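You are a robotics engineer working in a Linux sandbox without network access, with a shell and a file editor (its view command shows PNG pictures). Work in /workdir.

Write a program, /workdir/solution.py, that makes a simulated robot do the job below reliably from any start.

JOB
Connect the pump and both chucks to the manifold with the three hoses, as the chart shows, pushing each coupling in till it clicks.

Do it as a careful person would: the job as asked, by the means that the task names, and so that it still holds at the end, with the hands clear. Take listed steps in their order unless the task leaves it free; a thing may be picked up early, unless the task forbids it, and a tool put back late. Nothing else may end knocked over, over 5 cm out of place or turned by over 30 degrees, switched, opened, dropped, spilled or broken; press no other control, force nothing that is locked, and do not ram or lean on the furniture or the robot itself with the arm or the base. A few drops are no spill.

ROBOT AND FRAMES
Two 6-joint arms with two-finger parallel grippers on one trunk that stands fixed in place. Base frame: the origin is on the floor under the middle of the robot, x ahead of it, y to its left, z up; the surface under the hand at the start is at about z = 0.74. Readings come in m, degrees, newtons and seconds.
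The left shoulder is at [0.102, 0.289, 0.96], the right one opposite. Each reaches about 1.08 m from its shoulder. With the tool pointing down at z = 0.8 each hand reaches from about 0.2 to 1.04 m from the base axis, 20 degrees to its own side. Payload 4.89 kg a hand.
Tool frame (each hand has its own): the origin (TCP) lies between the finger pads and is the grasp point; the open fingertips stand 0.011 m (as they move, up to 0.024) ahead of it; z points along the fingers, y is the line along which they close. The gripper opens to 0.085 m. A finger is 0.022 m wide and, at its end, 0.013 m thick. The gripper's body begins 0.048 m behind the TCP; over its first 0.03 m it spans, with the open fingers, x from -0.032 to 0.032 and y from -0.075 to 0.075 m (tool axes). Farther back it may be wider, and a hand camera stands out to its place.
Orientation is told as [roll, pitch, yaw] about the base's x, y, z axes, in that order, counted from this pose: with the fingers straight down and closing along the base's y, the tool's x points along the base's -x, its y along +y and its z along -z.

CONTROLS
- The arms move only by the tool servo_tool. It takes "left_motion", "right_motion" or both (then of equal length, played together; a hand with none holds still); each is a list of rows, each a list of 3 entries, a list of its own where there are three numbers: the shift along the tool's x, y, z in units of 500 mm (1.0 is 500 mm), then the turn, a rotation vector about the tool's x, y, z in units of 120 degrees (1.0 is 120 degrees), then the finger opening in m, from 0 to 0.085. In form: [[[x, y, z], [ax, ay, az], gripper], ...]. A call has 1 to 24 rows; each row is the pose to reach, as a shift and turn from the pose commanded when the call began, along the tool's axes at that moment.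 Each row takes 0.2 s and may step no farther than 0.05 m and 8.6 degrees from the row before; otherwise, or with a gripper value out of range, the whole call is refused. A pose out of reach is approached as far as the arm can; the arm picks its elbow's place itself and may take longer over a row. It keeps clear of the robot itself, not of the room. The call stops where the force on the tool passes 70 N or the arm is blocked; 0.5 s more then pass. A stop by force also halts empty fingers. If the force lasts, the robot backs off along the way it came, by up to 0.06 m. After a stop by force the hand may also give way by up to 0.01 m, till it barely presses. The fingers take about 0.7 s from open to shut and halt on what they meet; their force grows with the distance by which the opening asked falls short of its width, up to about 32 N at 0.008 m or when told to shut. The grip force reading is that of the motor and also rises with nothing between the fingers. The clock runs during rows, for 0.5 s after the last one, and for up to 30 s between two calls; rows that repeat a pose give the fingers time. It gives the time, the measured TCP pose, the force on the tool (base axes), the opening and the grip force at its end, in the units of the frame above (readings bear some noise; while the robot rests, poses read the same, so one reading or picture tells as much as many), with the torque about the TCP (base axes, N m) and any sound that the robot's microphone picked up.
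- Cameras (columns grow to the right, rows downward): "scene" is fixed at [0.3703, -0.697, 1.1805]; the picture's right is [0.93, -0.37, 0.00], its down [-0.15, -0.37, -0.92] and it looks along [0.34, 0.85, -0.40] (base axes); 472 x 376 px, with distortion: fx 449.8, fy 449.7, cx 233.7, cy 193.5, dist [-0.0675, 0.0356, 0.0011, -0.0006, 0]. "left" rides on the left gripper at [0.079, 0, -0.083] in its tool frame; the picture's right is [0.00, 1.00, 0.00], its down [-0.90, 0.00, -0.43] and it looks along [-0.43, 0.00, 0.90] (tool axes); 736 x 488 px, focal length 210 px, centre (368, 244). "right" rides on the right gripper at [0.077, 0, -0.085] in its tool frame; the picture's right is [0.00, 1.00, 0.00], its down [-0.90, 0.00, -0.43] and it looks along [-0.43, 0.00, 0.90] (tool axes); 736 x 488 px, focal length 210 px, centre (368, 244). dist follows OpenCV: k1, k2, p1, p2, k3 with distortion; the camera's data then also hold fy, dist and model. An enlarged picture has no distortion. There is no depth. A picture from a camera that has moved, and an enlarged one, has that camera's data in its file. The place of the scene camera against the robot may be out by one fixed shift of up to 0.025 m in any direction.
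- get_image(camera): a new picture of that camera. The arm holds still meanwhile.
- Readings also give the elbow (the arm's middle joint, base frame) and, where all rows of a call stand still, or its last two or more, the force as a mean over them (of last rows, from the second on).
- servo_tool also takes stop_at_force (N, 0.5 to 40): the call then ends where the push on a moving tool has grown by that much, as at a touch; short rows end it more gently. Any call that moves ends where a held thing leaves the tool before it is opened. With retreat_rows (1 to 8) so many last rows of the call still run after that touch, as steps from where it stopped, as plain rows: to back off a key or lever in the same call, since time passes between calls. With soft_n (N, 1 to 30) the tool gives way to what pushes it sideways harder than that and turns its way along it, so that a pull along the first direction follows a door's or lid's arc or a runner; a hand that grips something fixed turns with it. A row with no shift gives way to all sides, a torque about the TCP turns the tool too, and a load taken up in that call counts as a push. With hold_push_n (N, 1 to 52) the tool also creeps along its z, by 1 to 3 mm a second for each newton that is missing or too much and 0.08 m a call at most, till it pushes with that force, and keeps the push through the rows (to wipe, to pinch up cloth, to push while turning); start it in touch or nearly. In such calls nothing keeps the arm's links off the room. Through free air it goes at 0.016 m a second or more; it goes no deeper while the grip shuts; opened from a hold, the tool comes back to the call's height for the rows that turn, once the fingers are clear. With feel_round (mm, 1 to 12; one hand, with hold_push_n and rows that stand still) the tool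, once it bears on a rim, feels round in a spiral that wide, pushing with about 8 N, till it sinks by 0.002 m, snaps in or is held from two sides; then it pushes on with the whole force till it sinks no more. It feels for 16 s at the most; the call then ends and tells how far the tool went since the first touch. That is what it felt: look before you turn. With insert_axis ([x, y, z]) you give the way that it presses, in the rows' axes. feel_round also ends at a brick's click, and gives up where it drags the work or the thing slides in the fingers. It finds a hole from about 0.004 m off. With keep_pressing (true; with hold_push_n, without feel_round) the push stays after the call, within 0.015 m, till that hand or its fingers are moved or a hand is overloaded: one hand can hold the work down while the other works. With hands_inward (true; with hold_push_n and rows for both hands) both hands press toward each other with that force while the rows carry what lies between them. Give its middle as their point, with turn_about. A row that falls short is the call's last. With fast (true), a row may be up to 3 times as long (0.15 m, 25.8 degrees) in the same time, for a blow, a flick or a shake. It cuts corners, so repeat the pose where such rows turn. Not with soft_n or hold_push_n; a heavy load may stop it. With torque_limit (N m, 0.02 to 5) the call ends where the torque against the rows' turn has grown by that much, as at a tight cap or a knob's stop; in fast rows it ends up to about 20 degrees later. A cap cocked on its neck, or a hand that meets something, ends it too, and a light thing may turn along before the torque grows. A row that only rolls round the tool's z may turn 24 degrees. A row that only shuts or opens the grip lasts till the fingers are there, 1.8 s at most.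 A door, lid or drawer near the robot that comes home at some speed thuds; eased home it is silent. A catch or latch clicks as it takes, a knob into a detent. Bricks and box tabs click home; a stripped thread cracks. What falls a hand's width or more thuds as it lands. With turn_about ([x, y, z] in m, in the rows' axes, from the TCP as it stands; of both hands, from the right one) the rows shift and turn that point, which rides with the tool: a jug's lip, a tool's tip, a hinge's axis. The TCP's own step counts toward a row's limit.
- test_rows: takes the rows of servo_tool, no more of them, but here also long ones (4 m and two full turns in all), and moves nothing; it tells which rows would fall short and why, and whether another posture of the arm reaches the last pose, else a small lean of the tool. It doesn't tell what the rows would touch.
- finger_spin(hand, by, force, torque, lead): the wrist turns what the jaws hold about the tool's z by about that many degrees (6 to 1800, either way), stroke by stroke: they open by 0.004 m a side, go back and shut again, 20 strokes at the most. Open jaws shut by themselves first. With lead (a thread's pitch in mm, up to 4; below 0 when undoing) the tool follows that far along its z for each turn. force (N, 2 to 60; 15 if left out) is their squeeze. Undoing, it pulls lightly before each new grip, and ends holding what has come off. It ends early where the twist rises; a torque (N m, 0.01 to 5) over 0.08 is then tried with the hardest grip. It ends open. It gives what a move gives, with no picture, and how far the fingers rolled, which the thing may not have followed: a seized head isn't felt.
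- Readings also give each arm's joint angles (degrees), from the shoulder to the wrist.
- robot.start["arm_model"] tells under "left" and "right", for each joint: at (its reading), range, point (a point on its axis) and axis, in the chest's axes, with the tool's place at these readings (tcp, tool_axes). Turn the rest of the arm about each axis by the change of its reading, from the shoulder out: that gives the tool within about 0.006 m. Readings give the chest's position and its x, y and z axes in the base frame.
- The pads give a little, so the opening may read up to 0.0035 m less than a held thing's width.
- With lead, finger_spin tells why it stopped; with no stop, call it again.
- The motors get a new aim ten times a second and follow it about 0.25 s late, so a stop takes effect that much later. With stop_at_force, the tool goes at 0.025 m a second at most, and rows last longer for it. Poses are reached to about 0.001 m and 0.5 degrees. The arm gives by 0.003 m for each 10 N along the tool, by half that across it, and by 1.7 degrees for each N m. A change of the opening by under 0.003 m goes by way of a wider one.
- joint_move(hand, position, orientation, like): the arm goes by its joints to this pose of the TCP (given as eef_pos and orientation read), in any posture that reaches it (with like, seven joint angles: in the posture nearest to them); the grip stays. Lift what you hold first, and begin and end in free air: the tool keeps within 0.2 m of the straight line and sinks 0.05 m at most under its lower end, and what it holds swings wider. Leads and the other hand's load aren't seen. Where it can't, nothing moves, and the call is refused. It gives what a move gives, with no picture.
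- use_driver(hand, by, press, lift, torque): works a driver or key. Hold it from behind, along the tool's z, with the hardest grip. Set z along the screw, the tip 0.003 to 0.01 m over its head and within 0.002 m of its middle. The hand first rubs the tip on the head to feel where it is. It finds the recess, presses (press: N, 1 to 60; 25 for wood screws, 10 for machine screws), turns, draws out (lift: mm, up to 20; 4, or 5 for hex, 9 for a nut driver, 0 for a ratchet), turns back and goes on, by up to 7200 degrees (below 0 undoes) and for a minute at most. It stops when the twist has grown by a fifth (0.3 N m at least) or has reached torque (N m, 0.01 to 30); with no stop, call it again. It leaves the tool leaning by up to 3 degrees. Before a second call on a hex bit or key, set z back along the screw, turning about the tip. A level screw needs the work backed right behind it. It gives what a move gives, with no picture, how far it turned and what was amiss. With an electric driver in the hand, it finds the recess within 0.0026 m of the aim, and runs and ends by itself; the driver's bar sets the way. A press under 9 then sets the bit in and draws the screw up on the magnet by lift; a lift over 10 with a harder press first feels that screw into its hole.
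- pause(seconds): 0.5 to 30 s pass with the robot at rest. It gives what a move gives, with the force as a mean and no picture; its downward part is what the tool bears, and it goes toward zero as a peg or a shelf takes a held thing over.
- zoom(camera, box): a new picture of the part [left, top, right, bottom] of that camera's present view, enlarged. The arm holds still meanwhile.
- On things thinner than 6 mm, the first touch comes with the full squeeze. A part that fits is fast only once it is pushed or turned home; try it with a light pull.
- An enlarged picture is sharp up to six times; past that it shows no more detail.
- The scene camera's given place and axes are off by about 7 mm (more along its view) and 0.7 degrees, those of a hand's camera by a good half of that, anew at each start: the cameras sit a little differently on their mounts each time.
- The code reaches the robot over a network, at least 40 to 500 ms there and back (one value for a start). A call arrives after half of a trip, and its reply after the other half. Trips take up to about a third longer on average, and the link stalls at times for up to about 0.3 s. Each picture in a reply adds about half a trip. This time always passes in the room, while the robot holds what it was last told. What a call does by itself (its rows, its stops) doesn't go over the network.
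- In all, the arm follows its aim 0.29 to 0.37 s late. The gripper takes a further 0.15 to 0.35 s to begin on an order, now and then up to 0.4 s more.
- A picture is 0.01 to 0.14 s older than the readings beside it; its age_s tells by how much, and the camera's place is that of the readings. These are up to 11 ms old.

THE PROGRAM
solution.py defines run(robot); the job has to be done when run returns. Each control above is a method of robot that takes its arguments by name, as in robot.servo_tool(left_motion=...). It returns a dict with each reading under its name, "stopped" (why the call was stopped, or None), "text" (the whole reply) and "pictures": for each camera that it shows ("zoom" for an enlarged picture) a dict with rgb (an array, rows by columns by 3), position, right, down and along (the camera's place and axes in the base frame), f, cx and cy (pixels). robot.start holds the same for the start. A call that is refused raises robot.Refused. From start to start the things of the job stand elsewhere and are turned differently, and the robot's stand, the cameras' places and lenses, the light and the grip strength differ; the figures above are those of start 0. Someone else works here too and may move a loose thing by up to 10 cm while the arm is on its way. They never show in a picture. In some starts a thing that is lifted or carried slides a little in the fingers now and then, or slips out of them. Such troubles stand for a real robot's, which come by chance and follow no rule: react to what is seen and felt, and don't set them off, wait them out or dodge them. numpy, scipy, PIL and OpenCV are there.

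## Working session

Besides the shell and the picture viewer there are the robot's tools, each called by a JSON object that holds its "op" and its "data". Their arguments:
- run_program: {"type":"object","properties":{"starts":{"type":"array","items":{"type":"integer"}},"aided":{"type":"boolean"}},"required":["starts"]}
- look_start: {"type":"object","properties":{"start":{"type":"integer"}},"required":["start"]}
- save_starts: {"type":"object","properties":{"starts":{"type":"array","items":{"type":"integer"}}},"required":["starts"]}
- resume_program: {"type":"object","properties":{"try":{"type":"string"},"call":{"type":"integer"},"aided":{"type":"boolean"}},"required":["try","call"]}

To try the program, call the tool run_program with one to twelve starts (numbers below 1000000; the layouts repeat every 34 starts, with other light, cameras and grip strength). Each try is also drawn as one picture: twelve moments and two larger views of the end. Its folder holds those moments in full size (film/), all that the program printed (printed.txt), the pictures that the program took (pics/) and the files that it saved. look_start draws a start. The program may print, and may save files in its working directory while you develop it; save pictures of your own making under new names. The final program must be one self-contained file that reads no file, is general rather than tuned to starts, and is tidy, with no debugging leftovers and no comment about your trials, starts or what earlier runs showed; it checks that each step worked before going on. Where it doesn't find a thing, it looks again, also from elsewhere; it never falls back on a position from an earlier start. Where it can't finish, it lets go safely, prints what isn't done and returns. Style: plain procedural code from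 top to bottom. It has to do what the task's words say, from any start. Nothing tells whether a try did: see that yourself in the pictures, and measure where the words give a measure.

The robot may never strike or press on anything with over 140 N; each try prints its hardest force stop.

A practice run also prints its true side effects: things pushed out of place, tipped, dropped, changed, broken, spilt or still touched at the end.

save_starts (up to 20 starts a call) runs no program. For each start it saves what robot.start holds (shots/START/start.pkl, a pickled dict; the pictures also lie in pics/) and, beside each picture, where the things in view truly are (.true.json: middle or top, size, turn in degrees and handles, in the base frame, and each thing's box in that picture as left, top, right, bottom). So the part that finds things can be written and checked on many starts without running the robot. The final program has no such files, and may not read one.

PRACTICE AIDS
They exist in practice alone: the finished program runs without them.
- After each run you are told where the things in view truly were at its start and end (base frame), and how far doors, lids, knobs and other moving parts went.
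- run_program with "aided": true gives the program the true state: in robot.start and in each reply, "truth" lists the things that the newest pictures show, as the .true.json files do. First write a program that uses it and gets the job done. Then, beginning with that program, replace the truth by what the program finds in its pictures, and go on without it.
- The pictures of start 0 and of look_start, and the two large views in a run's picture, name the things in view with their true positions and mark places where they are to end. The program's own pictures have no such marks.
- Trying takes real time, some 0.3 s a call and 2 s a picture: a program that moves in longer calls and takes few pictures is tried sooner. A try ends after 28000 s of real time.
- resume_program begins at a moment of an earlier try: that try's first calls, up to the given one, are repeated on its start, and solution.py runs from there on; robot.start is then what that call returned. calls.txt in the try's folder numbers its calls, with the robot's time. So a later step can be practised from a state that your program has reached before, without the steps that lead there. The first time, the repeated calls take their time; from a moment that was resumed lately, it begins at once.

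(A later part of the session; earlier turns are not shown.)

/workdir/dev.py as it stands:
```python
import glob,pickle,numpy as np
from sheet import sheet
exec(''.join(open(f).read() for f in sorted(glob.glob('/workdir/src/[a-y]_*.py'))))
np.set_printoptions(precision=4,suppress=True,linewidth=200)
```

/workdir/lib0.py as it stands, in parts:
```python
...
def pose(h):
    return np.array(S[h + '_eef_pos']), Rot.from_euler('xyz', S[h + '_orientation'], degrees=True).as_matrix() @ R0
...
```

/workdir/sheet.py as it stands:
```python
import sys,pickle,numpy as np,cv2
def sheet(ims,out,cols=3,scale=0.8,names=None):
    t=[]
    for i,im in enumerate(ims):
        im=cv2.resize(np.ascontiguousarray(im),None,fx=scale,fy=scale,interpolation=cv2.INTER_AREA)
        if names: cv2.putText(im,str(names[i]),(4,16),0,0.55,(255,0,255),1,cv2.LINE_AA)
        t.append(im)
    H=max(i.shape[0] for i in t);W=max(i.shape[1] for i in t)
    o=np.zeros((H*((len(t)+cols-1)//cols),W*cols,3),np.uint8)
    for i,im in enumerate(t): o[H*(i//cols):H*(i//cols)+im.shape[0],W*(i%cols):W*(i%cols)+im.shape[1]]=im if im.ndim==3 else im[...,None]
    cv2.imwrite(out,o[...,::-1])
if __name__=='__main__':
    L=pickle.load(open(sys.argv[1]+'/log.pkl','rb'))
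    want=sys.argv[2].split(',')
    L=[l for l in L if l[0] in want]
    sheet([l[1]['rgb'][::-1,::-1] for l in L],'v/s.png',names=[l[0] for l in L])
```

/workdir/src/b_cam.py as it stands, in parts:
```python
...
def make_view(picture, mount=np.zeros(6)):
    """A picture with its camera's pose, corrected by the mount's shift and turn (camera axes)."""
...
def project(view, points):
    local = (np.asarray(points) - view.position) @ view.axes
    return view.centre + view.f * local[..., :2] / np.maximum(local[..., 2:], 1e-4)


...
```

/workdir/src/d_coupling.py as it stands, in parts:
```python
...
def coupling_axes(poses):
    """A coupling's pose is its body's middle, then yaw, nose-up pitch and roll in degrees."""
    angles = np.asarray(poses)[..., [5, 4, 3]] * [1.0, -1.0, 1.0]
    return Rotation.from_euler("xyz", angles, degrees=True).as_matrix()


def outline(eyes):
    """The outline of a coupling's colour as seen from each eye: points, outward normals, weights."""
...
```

```bash
cd /workdir && cut -c1-260 runs/009_start1/out.txt
```

```text
ports [('black', ([0.821 , 0.3494, 0.7727])), ('black', ([0.8208, 0.2042, 0.7723])), ('blue', ([0.8206, 0.1492, 0.7722])), ('red', ([0.8207, 0.0941, 0.772 ])), ('blue', ([ 0.8207, -0.0408,  0.7717])), ('red', ([ 0.8206, -0.1859,  0.7715]))] [([-0.0008,  0.0024
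  seen black [(([ 0.646,  0.363, 28.265]), 1.07), (([ 0.727,  0.213, 30.791]), 0.81), (([ 0.678,  0.178, 23.543]), 0.56), (([ 0.727,  0.211, 31.833]), 0.77), (([   0.677,    0.172, -147.08 ]), 0.52)]
  seen blue [(([ 0.679, -0.009, -5.647]), 0.96), (([ 0.69 ,  0.163, -2.113]), 0.92), (([ 0.69 ,  0.163, -2.929]), 1.15), (([ 0.679, -0.009, -3.634]), 1.0)]
  seen red [(([  0.681,  -0.315, -29.442]), 1.01), (([  0.762,  -0.166, -28.757]), 0.97)]
  order ['pump', 'manifold PUMP', 'chuck A', 'manifold B', 'chuck B', 'manifold A'] 0.28 [('manifold A', {'black': 1.0, 'blue': 0.0, 'red': 0.0})]
CONNECT pump left [ 0.646   0.3625  0.7486 28.2651  0.      0.    ] t=40.5 call=26
  hover [ 0.6462  0.3615  0.7486 26.9845  0.      0.    ] 0.77 [ 0.0002 -0.001   0.     -1.2806  0.      0.    ] {'black': 0.0, 'blue': 0.0, 'red': 0.0} TRUE[ 0.  -0.4 -0.6  0.   0.   0. ]
  down -0.0005 [-0.6 -0.6 -0.6] None
  closed 0.0173 [ 0.01  0.11 -0.01]
  carried 0.0173 [ 0.   0.5 -1. ] None None
  held [(([ 0.0009,  0.0002, -0.0007,  0.    ,  0.654 ,  0.    ]), 0.5), (([ 0.0018,  0.0004, -0.0018,  0.    ,  1.2958,  0.    ]), 0.52)] tip [ 0.0009  0.0002 -0.0004] true-expected TRUE[-0.5  0.2  0.1 -0.  -0.1  0. ]
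  push -0.0001 [-0.7  0.9 -0.5] stopped in row 13 (left hand): the force on the tool changed by as much as was asked; the commanded pose now lies on the row's line, as far along as the tool got snap 0.0173
  pull 0.0018 [ 8.75 -0.51 -2.09]
  plug pump True 0.40 1.00 [-0.0005  0.0006 -0.0002  0.3611  4.1116  0.    ]
  seen black [(([ 0.754,  0.181, -1.818]), 0.87), (([   0.918,    0.233, -170.971]), 0.74), (([ 0.755,  0.181, -4.283]), 0.75)]
  seen blue [(([ 0.678, -0.009, -9.501]), 0.95), (([ 0.7  ,  0.167, -8.981]), 0.88), (([ 0.7  ,  0.169, -6.34 ]), 1.15), (([ 0.679, -0.008, -8.282]), 1.02)]
  seen red [(([  0.68 ,  -0.314, -29.009]), 1.01), (([  0.762,  -0.166, -27.281]), 0.97)]
  order ['manifold PUMP', 'chuck A', 'manifold B', 'chuck B', 'manifold A'] 0.34 [('manifold A', {'black': 1.0, 'blue': 0.0, 'red': 0.0})]
CONNECT manifold PUMP left [ 0.7535  0.1814  0.7486 -1.8183  0.      0.    ] t=72.7 call=45
  hover [ 0.7539  0.1809  0.7486 -2.5976  0.      0.    ] 0.73 [ 0.0004 -0.0006  0.     -0.7793  0.      0.    ] {'black': 0.0, 'blue': 0.0, 'red': 0.0} TRUE[-0.4 -0.6 -0.6  0.6  0.   0. ]
  down 0.0003 [-0.9  0.   0.1] None
  closed 0.0169 [-0.11  0.4  -0.05]
  carried 0.0169 [ 1.  -0.1 -0.5] None None
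  held [(([-0.0004, -0.0002,  0.0004,  0.    , -0.7006,  0.    ]), 0.48), (([ 0.0018, -0.0002, -0.0014,  0.    ,  1.3607,  0.    ]), 0.54)] tip [ 0.0018 -0.0002 -0.0008] true-expected TRUE[-0.4  0.   0.4 -0.5 -0.2  0. ]
  push -0.0006 [-1.3 -0.3  0.3] stopped in row 13 (left hand): the force on the tool changed by as much as was asked; the commanded pose now lies on the row's line, as far along as the tool got snap 0.0169
  pull 0.0014 [ 8.9  -1.34 -1.61]
  plug pump True 0.41 1.00 [ 0.0004  0.0014 -0.0006  1.9113  8.0708  0.    ]
  plug manifold PUMP True 0.54 1.00 [0.0008 0.0007 0.0009 0.0097 8.647  0.    ]
  seen black []
  seen blue [(([ 0.679, -0.008, -9.012]), 0.95), (([ 0.7  ,  0.168, -9.514]), 0.84), (([ 0.7  ,  0.167, -7.749]), 1.11), (([ 0.679, -0.009, -8.073]), 1.0)]
  seen red [(([  0.681,  -0.315, -29.686]), 1.02), (([  0.762,  -0.166, -28.637]), 0.97)]
  order ['chuck A', 'manifold B', 'chuck B', 'manifold A'] 0.37 [('manifold A', {'black': 0.45, 'blue': 0.0, 'red': 0.0})]
CONNECT chuck A right [ 0.6789 -0.009   0.7486 -8.0731  0.      0.    ] t=103.3 call=64
  hover [ 0.6789 -0.0093  0.7486 -8.851   0.      0.    ] 0.90 [ 0.     -0.0003  0.     -0.7779  0.      0.    ] {'black': 0.0, 'blue': 0.0, 'red': 0.0} TRUE[ 0.7  0.3 -0.6 -0.1  0.   0. ]
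  down 0.0004 [-0.4  0.1 -0.3] None
  closed 0.0171 [-0.2   0.04  0.06]
  carried 0.0168 [-0.5  0.   0. ] None None
  held [(([-0.0001, -0.0003, -0.0004,  0.    ,  1.7168,  0.    ]), 0.77), (([ 0.002 , -0.0003, -0.0021,  0.    ,  5.1575,  0.    ]), 0.77)] tip [-0.0001 -0.0003  0.0004] true-expected TRUE[ 0.9  0.4 -0.6  0.1  1.9  0. ]
  push -0.0001 [-0.1 -1.2 -0.1] stopped in row 12 (right hand): the force on the tool changed by as much as was asked; the commanded pose now lies on the row's line, as far along as the tool got snap 0.0168
  pull 0.0021 [ 8.21  0.83 -2.96]
  plug pump True 0.45 1.00 [-0.0008  0.0005  0.0001  0.6604  6.3717  0.    ]
  plug manifold PUMP True 0.52 1.00 [ 0.0005 -0.0007 -0.0004  0.2211  9.0041  0.    ]
  plug chuck A True 0.75 0.90 [ 0.0003  0.0004  0.0003  0.2136 11.1071  0.    ]
  seen black []
  seen blue [(([ 0.707,  0.17 , 24.164]), 0.85), (([ 0.708,  0.17 , 25.35 ]), 1.13)]
  seen red [(([  0.681,  -0.314, -28.915]), 1.03), (([  0.762,  -0.165, -28.959]), 0.97)]
  order ['manifold B', 'chuck B', 'manifold A'] 0.83 [('manifold A', {'black': 1.0, 'blue': 0.0, 'red': 0.0})]
CONNECT manifold B right [  0.7624  -0.1655   0.7486 -28.959    0.       0.    ] t=131.8 call=83
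  hover [  0.7623  -0.1657   0.7486 -28.3492   0.       0.    ] 0.94 [-0.0001 -0.0002  0.      0.6098  0.      0.    ] {'black': 0.0, 'blue': 0.0, 'red': 0.0} TRUE[ 0.  -0.1 -0.6 -0.7  0.   0. ]
  down 0.0000 [ 0.3 -0.2 -0.5] None
  closed 0.0166 [-0.11  0.06  0.18]
  carried 0.0171 [-0.5 -1.3 -0.6] None None
  held [(([ 0.0008, -0.0002, -0.004 ,  0.    , 20.3898,  0.    ]), 0.73), (([ 0.001 , -0.0003, -0.0042,  0.    , 20.2912,  0.    ]), 0.73)] tip [-0.001  -0.0002  0.0057] true-expected TRUE[ 1.5  0.1 -3.8 -0.8 20.   0. ]
  plug pump True 0.42 1.00 [-0.0011  0.0004 -0.0004  1.5455  1.7252  0.    ]
  plug manifold PUMP True 0.50 1.00 [ 0.0006 -0.0001  0.0001 -0.2183  6.2563  0.    ]
  plug manifold B False 0.07 0.48 [0.0022 0.0003 0.0001 0.689  2.5901 0.    ]
  plug chuck A True 0.74 0.87 [ 0.      0.0006 -0.0003 -0.8791  9.7079  0.    ]
  seen black []
  seen blue [(([ 0.708,  0.169, 23.868]), 0.83), (([ 0.707,  0.17 , 26.492]), 1.12)]
  seen red [(([ 0.761,  0.093, 11.312]), 0.96), (([ 0.761,  0.093, 13.197]), 1.1), (([  0.695,  -0.209, -44.653]), 1.0)]
  order ['chuck B', 'manifold B', 'manifold A'] 0.83 [('manifold A', {'black': 1.0, 'blue': 0.0, 'red': 0.0})]
CONNECT chuck B right [  0.6953  -0.2094   0.7486 -44.6533   0.       0.    ] t=155.3 call=98
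  hover [  0.6961  -0.2097   0.7486 -43.9328   0.       0.    ] 0.94 [ 0.0007 -0.0003  0.      0.7205  0.      0.    ] {'black': 0.0, 'blue': 0.0, 'red': 0.0} TRUE[ 0.3  0.2 -0.6 -0.1  0.   0. ]
  down -0.0004 [-0.8 -1.   0. ] None
  closed 0.0168 [-0.06  0.12 -0.02]
  carried 0.0173 [-0.6 -0.5  0.2] None None
  held [(([0.    , 0.0002, 0.0003, 0.    , 0.5382, 0.    ]), 0.8), (([ 0.0015,  0.0002, -0.0011,  0.    ,  2.056 ,  0.    ]), 0.86)] tip [ 0.0015  0.0002 -0.0001] true-expected TRUE[ 0.6  0.4  0.  -0.1  0.   0. ]
  push 0.0003 [-0.3 -0.2 -1.9] stopped in row 13 (right hand): the force on the tool changed by as much as was asked; the commanded pose now lies on the row's line, as far along as the tool got snap 0.017
  pull 0.0016 [ 8.91  0.86 -2.22]
  plug pump True 0.41 1.00 [-0.0013  0.0006 -0.0001  1.5536  0.4936  0.    ]
  plug manifold PUMP True 0.54 1.00 [ 0.0003 -0.0002  0.0002  0.4884  7.3966  0.    ]
  plug manifold B False 0.09 0.98 [-0.016   0.0001 -0.      1.5935  0.2627  0.    ]
  plug chuck A True 0.74 0.85 [0.0001 0.0005 0.0004 0.6018 7.6392 0.    ]
  plug chuck B True 0.68 0.95 [-0.0002  0.0002  0.0009  1.3274  7.6616  0.    ]
  seen black []
  seen blue [(([ 0.708,  0.17 , 25.04 ]), 0.84), (([ 0.708,  0.17 , 27.047]), 1.13)]
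  seen red [(([ 0.758,  0.08 , 30.289]), 0.95), (([ 0.758,  0.081, 31.892]), 1.07)]
  order ['manifold A', 'manifold B'] 1.08 [('manifold A', {'black': 1.0, 'blue': 0.0, 'red': 0.0})]
CONNECT manifold A left [ 0.708   0.1704  0.7486 27.0467  0.      0.    ] t=184.9 call=117
  hover [ 0.7088  0.1699  0.7486 26.0623  0.      0.    ] 0.93 [ 0.0007 -0.0004  0.     -0.9843  0.      0.    ] {'black': 0.0, 'blue': 0.0, 'red': 0.0} TRUE[-0.6 -0.7 -0.6 -1.1  0.   0. ]
  down 0.0017 [ 0.  -0.3  1. ] None
  closed 0.0167 [0.05 0.18 0.08]
  carried 0.0171 [-0.3  0.5 -1.1] None None
  held [(([ 0.0013, -0.0001, -0.0004,  0.    ,  1.8777,  0.    ]), 0.74), (([ 0.0015, -0.0001, -0.0006,  0.    ,  2.3882,  0.    ]), 0.75)] tip [ 0.0013 -0.0001  0.0005] true-expected TRUE[-0.4 -0.4  0.1  0.2 -0.2  0. ]
  push -0.0003 [-0.7  0.1  0.1] stopped in row 13 (left hand): the force on the tool changed by as much as was asked; the commanded pose now lies on the row's line, as far along as the tool got snap 0.017
  pull 0.0013 [ 8.8  -1.37 -2.2 ]
  plug pump True 0.43 1.00 [-0.0004  0.0011  0.0005  1.0836  7.2735  0.    ]
  plug manifold PUMP True 0.51 1.00 [ 0.0002 -0.0003  0.0005  0.6333  5.5661  0.    ]
  plug manifold A True 0.61 0.92 [-0.0003 -0.0001 -0.0002  0.4286  3.6917  0.    ]
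  plug manifold B False 0.09 0.98 [-0.0135 -0.0003 -0.0002  1.3684  2.1537  0.    ]
  plug chuck A True 0.75 0.89 [ 0.0005  0.0004 -0.0002 -0.2887  8.6615  0.    ]
  plug chuck B True 0.69 0.92 [ 0.0006 -0.0007  0.      1.2999  6.9515  0.    ]
  seen black []
  seen blue []
  seen red [(([ 0.76 ,  0.081, 29.933]), 0.95), (([ 0.761,  0.081, 31.717]), 1.06)]
  order ['manifold B'] 0.27 []
CONNECT manifold B left [ 0.761   0.0808  0.7486 31.7172  0.      0.    ] t=215.5 call=136
  hover [ 0.7619  0.0809  0.7486 30.8076  0.      0.    ] 0.96 [ 0.0008  0.0001  0.     -0.9097  0.      0.    ] {'black': 0.0, 'blue': 0.0, 'red': 0.0} TRUE[-0.4 -0.3 -0.6  0.2  0.   0. ]
  down 0.0017 [ 0.8  0.3 -0.1] None
  closed 0.0167 [ 0.14 -0.05  0.03]
  carried 0.0172 [ 0.3 -0.2 -0.4] None None
  held [(([-0.0008, -0.0004,  0.0006,  0.    ,  0.4975,  0.    ]), 0.76), (([ 0.0005, -0.0002, -0.0007,  0.    ,  1.7808,  0.    ]), 0.77)] tip [-0.0008 -0.0004  0.0008] true-expected TRUE[-1.2 -0.6 -0.1 -0.1 -0.2  0. ]
  push -0.0010 [-0.6  0.6 -1.9] stopped in row 13 (left hand): the force on the tool changed by as much as was asked; the commanded pose now lies on the row's line, as far along as the tool got snap 0.0168
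  pull 0.0025 [ 8.79 -0.89 -2.77]
  plug pump True 0.41 1.00 [-0.0003  0.0009  0.0002  1.5232  8.0597  0.    ]
  plug manifold PUMP True 0.51 1.00 [ 0.0003 -0.0007  0.0005  0.0821  5.9415  0.    ]
  plug manifold A True 0.65 0.94 [-0.0009 -0.0002  0.0004  0.0172  2.3619  0.    ]
  plug manifold B True 0.66 0.93 [-0.0025  0.0001  0.0004 -0.2938 -0.5588  0.    ]
  plug chuck A True 0.73 0.88 [-0.0005  0.0003  0.0005 -0.3808  8.6566  0.    ]
  plug chuck B True 0.68 0.94 [-0.0002 -0.0003  0.0004 -0.6853  8.8561  0.    ]
END t=249.5 call=156
```

View /workdir/runs/009_start1/film.png

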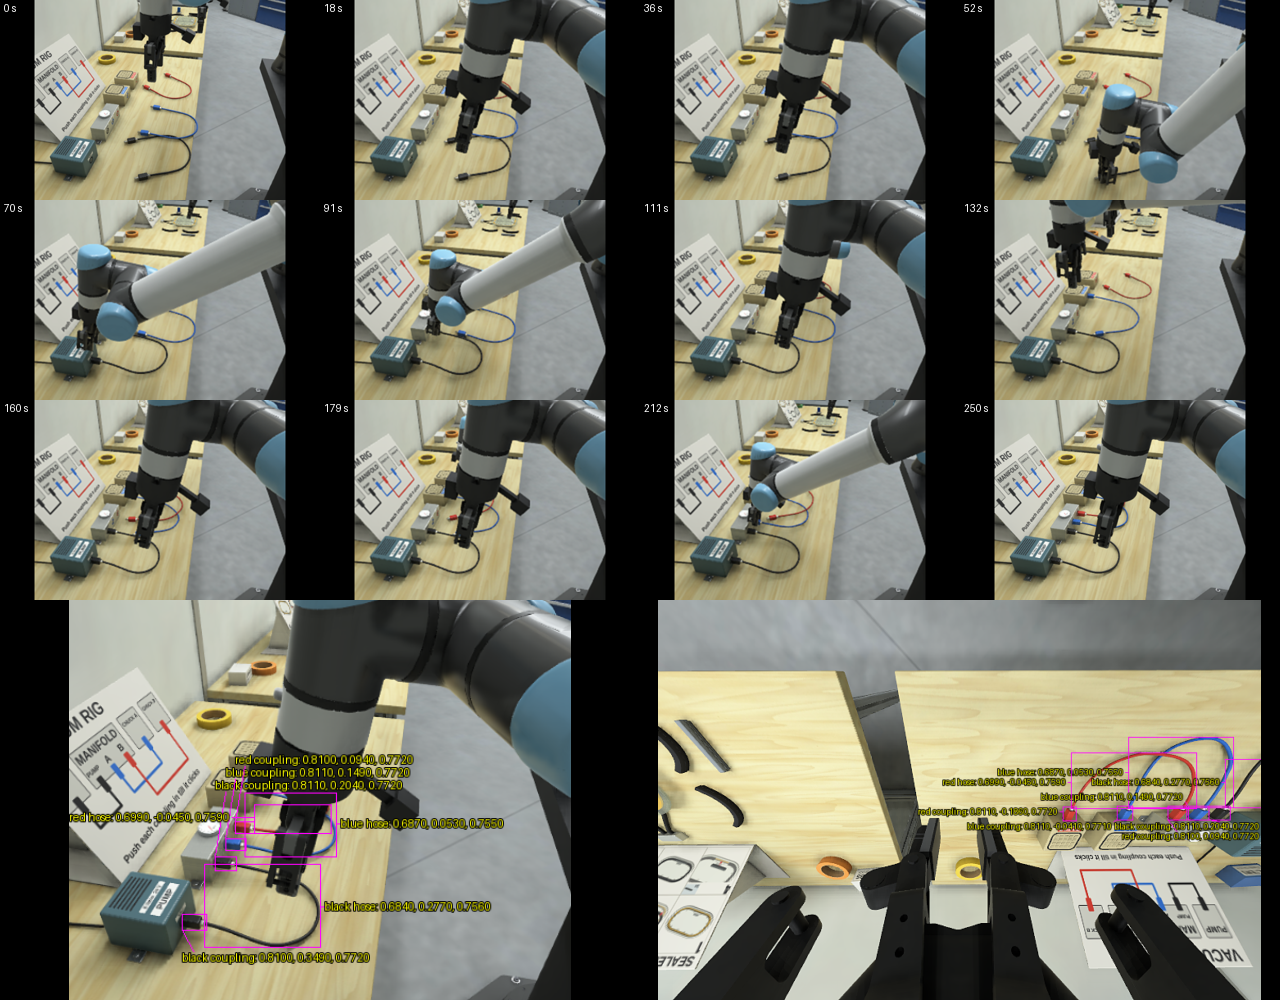

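```bash
cd /workdir && cat >> dev.py <<'E'
def load(run):
    out=[]
    for name,pic,s in pickle.load(open(f'/workdir/runs/{run}/log.pkl','rb')):
        pic=dict(pic,rgb=cv2.imdecode(pic['rgb'],1))
        v=make_view(pic); v.position,v.axes=s['position'],s['axes']
        v.name,v.pose,v.truth,v.clock=name,s['pose'],s['truth'],s['clock']
        v.job=SimpleNamespace(**pickle.loads(s['job']))
        out.append(v)
    return out
def say(*a): pass
def keep(*a): pass
def draw(v,pose,im=None,col=(0,255,0),r=2):
    im=v.rgb.copy() if im is None else im
    axes=coupling_axes(pose)
    P,N,W=outline(((v.position-pose[:3])@axes)[None])
    for p in project(v,pose[:3]+P[0][W[0]>0]@axes.T): cv2.circle(im,(int(round(p[0])),int(round(p[1]))),r,col,-1)
    return im
E
cat > show.py <<'E'
from dev import *
import sys
L=load(sys.argv[1]); names=sys.argv[2].split(',')
t0,t1=(float(sys.argv[3]),float(sys.argv[4])) if len(sys.argv)>3 else (0,1e9)
L=[v for v in L if v.name in names and t0<=v.clock<=t1]
sheet([(draw(v,v.pose) if v.pose is not None else v.rgb)[::-1,::-1] for v in L],'v/s.png',cols=int(sys.argv[6]) if len(sys.argv)>6 else 2,scale=float(sys.argv[5]) if len(sys.argv)>5 else 0.8,names=[f'{v.name} {v.clock}' for v in L])
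E
python3 show.py 009_start1 scan 60 190 0.7 2; grep -h "seen black" runs/009_start{0,8,14}/out.txt | cut -c1-250; grep -h -E "!!|ASTRAY|feel" runs/009_*/out.txt | cut -c1-200
```

```text
  seen black [(([ 0.781,  0.314, -5.586]), 0.95), (([ 0.797,  0.482, -4.766]), 0.75)]
  seen black [(([ 0.781,  0.314, -5.862]), 0.93), (([ 0.799,  0.487, -2.106]), 0.74), (([  0.92 ,   0.221, 179.606]), 0.61), (([  0.928,   0.181, -43.977]), 0.49)]
  seen black [(([ 0.78 ,  0.314, -5.53 ]), 0.95), (([ 0.799,  0.487, -2.489]), 0.74), (([  0.925,   0.188, -69.673]), 0.63), (([   0.92 ,    0.22 , -176.497]), 0.61)]
  seen black [(([ 0.784,  0.456, 27.186]), 0.87), (([  0.925,   0.189, -70.289]), 0.61), (([  0.92 ,   0.221, 179.981]), 0.6)]
  seen black []
  seen black []
  seen black [(([  0.669,   0.179, -14.54 ]), 0.94), (([  0.669,   0.179, -14.365]), 0.94), (([  0.712,   0.346, -11.53 ]), 0.88), (([  0.668,   0.183, -40.273]), 0.57)]
  seen black [(([  0.678,   0.122, -26.226]), 0.92), (([ 0.712,  0.346, -7.149]), 0.89), (([  0.678,   0.122, -35.097]), 0.61)]
  seen black [(([  0.96 ,   0.199, -99.282]), 0.4), (([  0.96 ,   0.199, -98.738]), 0.4), (([  0.96 ,   0.199, -99.251]), 0.4), (([  0.96 ,   0.199, -98.875]), 0.4), (([ 0.96 ,  0.199, 81.128]), 0.35), (([ 0.96 ,  0.199, 80.988]), 0.35), (([  0.724, 
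  seen black [(([  0.96 ,   0.199, -98.907]), 0.39), (([  0.96 ,   0.199, -99.03 ]), 0.39), (([  0.96 ,   0.199, -98.674]), 0.39), (([  0.96 ,   0.199, -98.738]), 0.39), (([ 0.959,  0.198, 80.839]), 0.35), (([ 0.959,  0.198, 81.099]), 0.35), (([  0.7
  seen black [(([ 0.719,  0.357, 30.241]), 0.97), (([   0.962,    0.198, -103.327]), 0.4), (([   0.962,    0.198, -102.742]), 0.4), (([   0.962,    0.198, -101.939]), 0.4), (([   0.962,    0.198, -101.312]), 0.4)]
  seen black []
  seen black [(([ 0.67 ,  0.248, 22.909]), 1.05), (([ 0.729,  0.088, 19.957]), 0.86), (([ 0.73 ,  0.086, 19.217]), 0.77)]
  seen black [(([ 0.733,  0.085, 10.781]), 0.91), (([ 0.923,  0.071, 94.998]), 0.44), (([0.735, 0.084, 9.09 ]), 0.77)]
  seen black []
  seen black []
  seen black []
  seen black []
```

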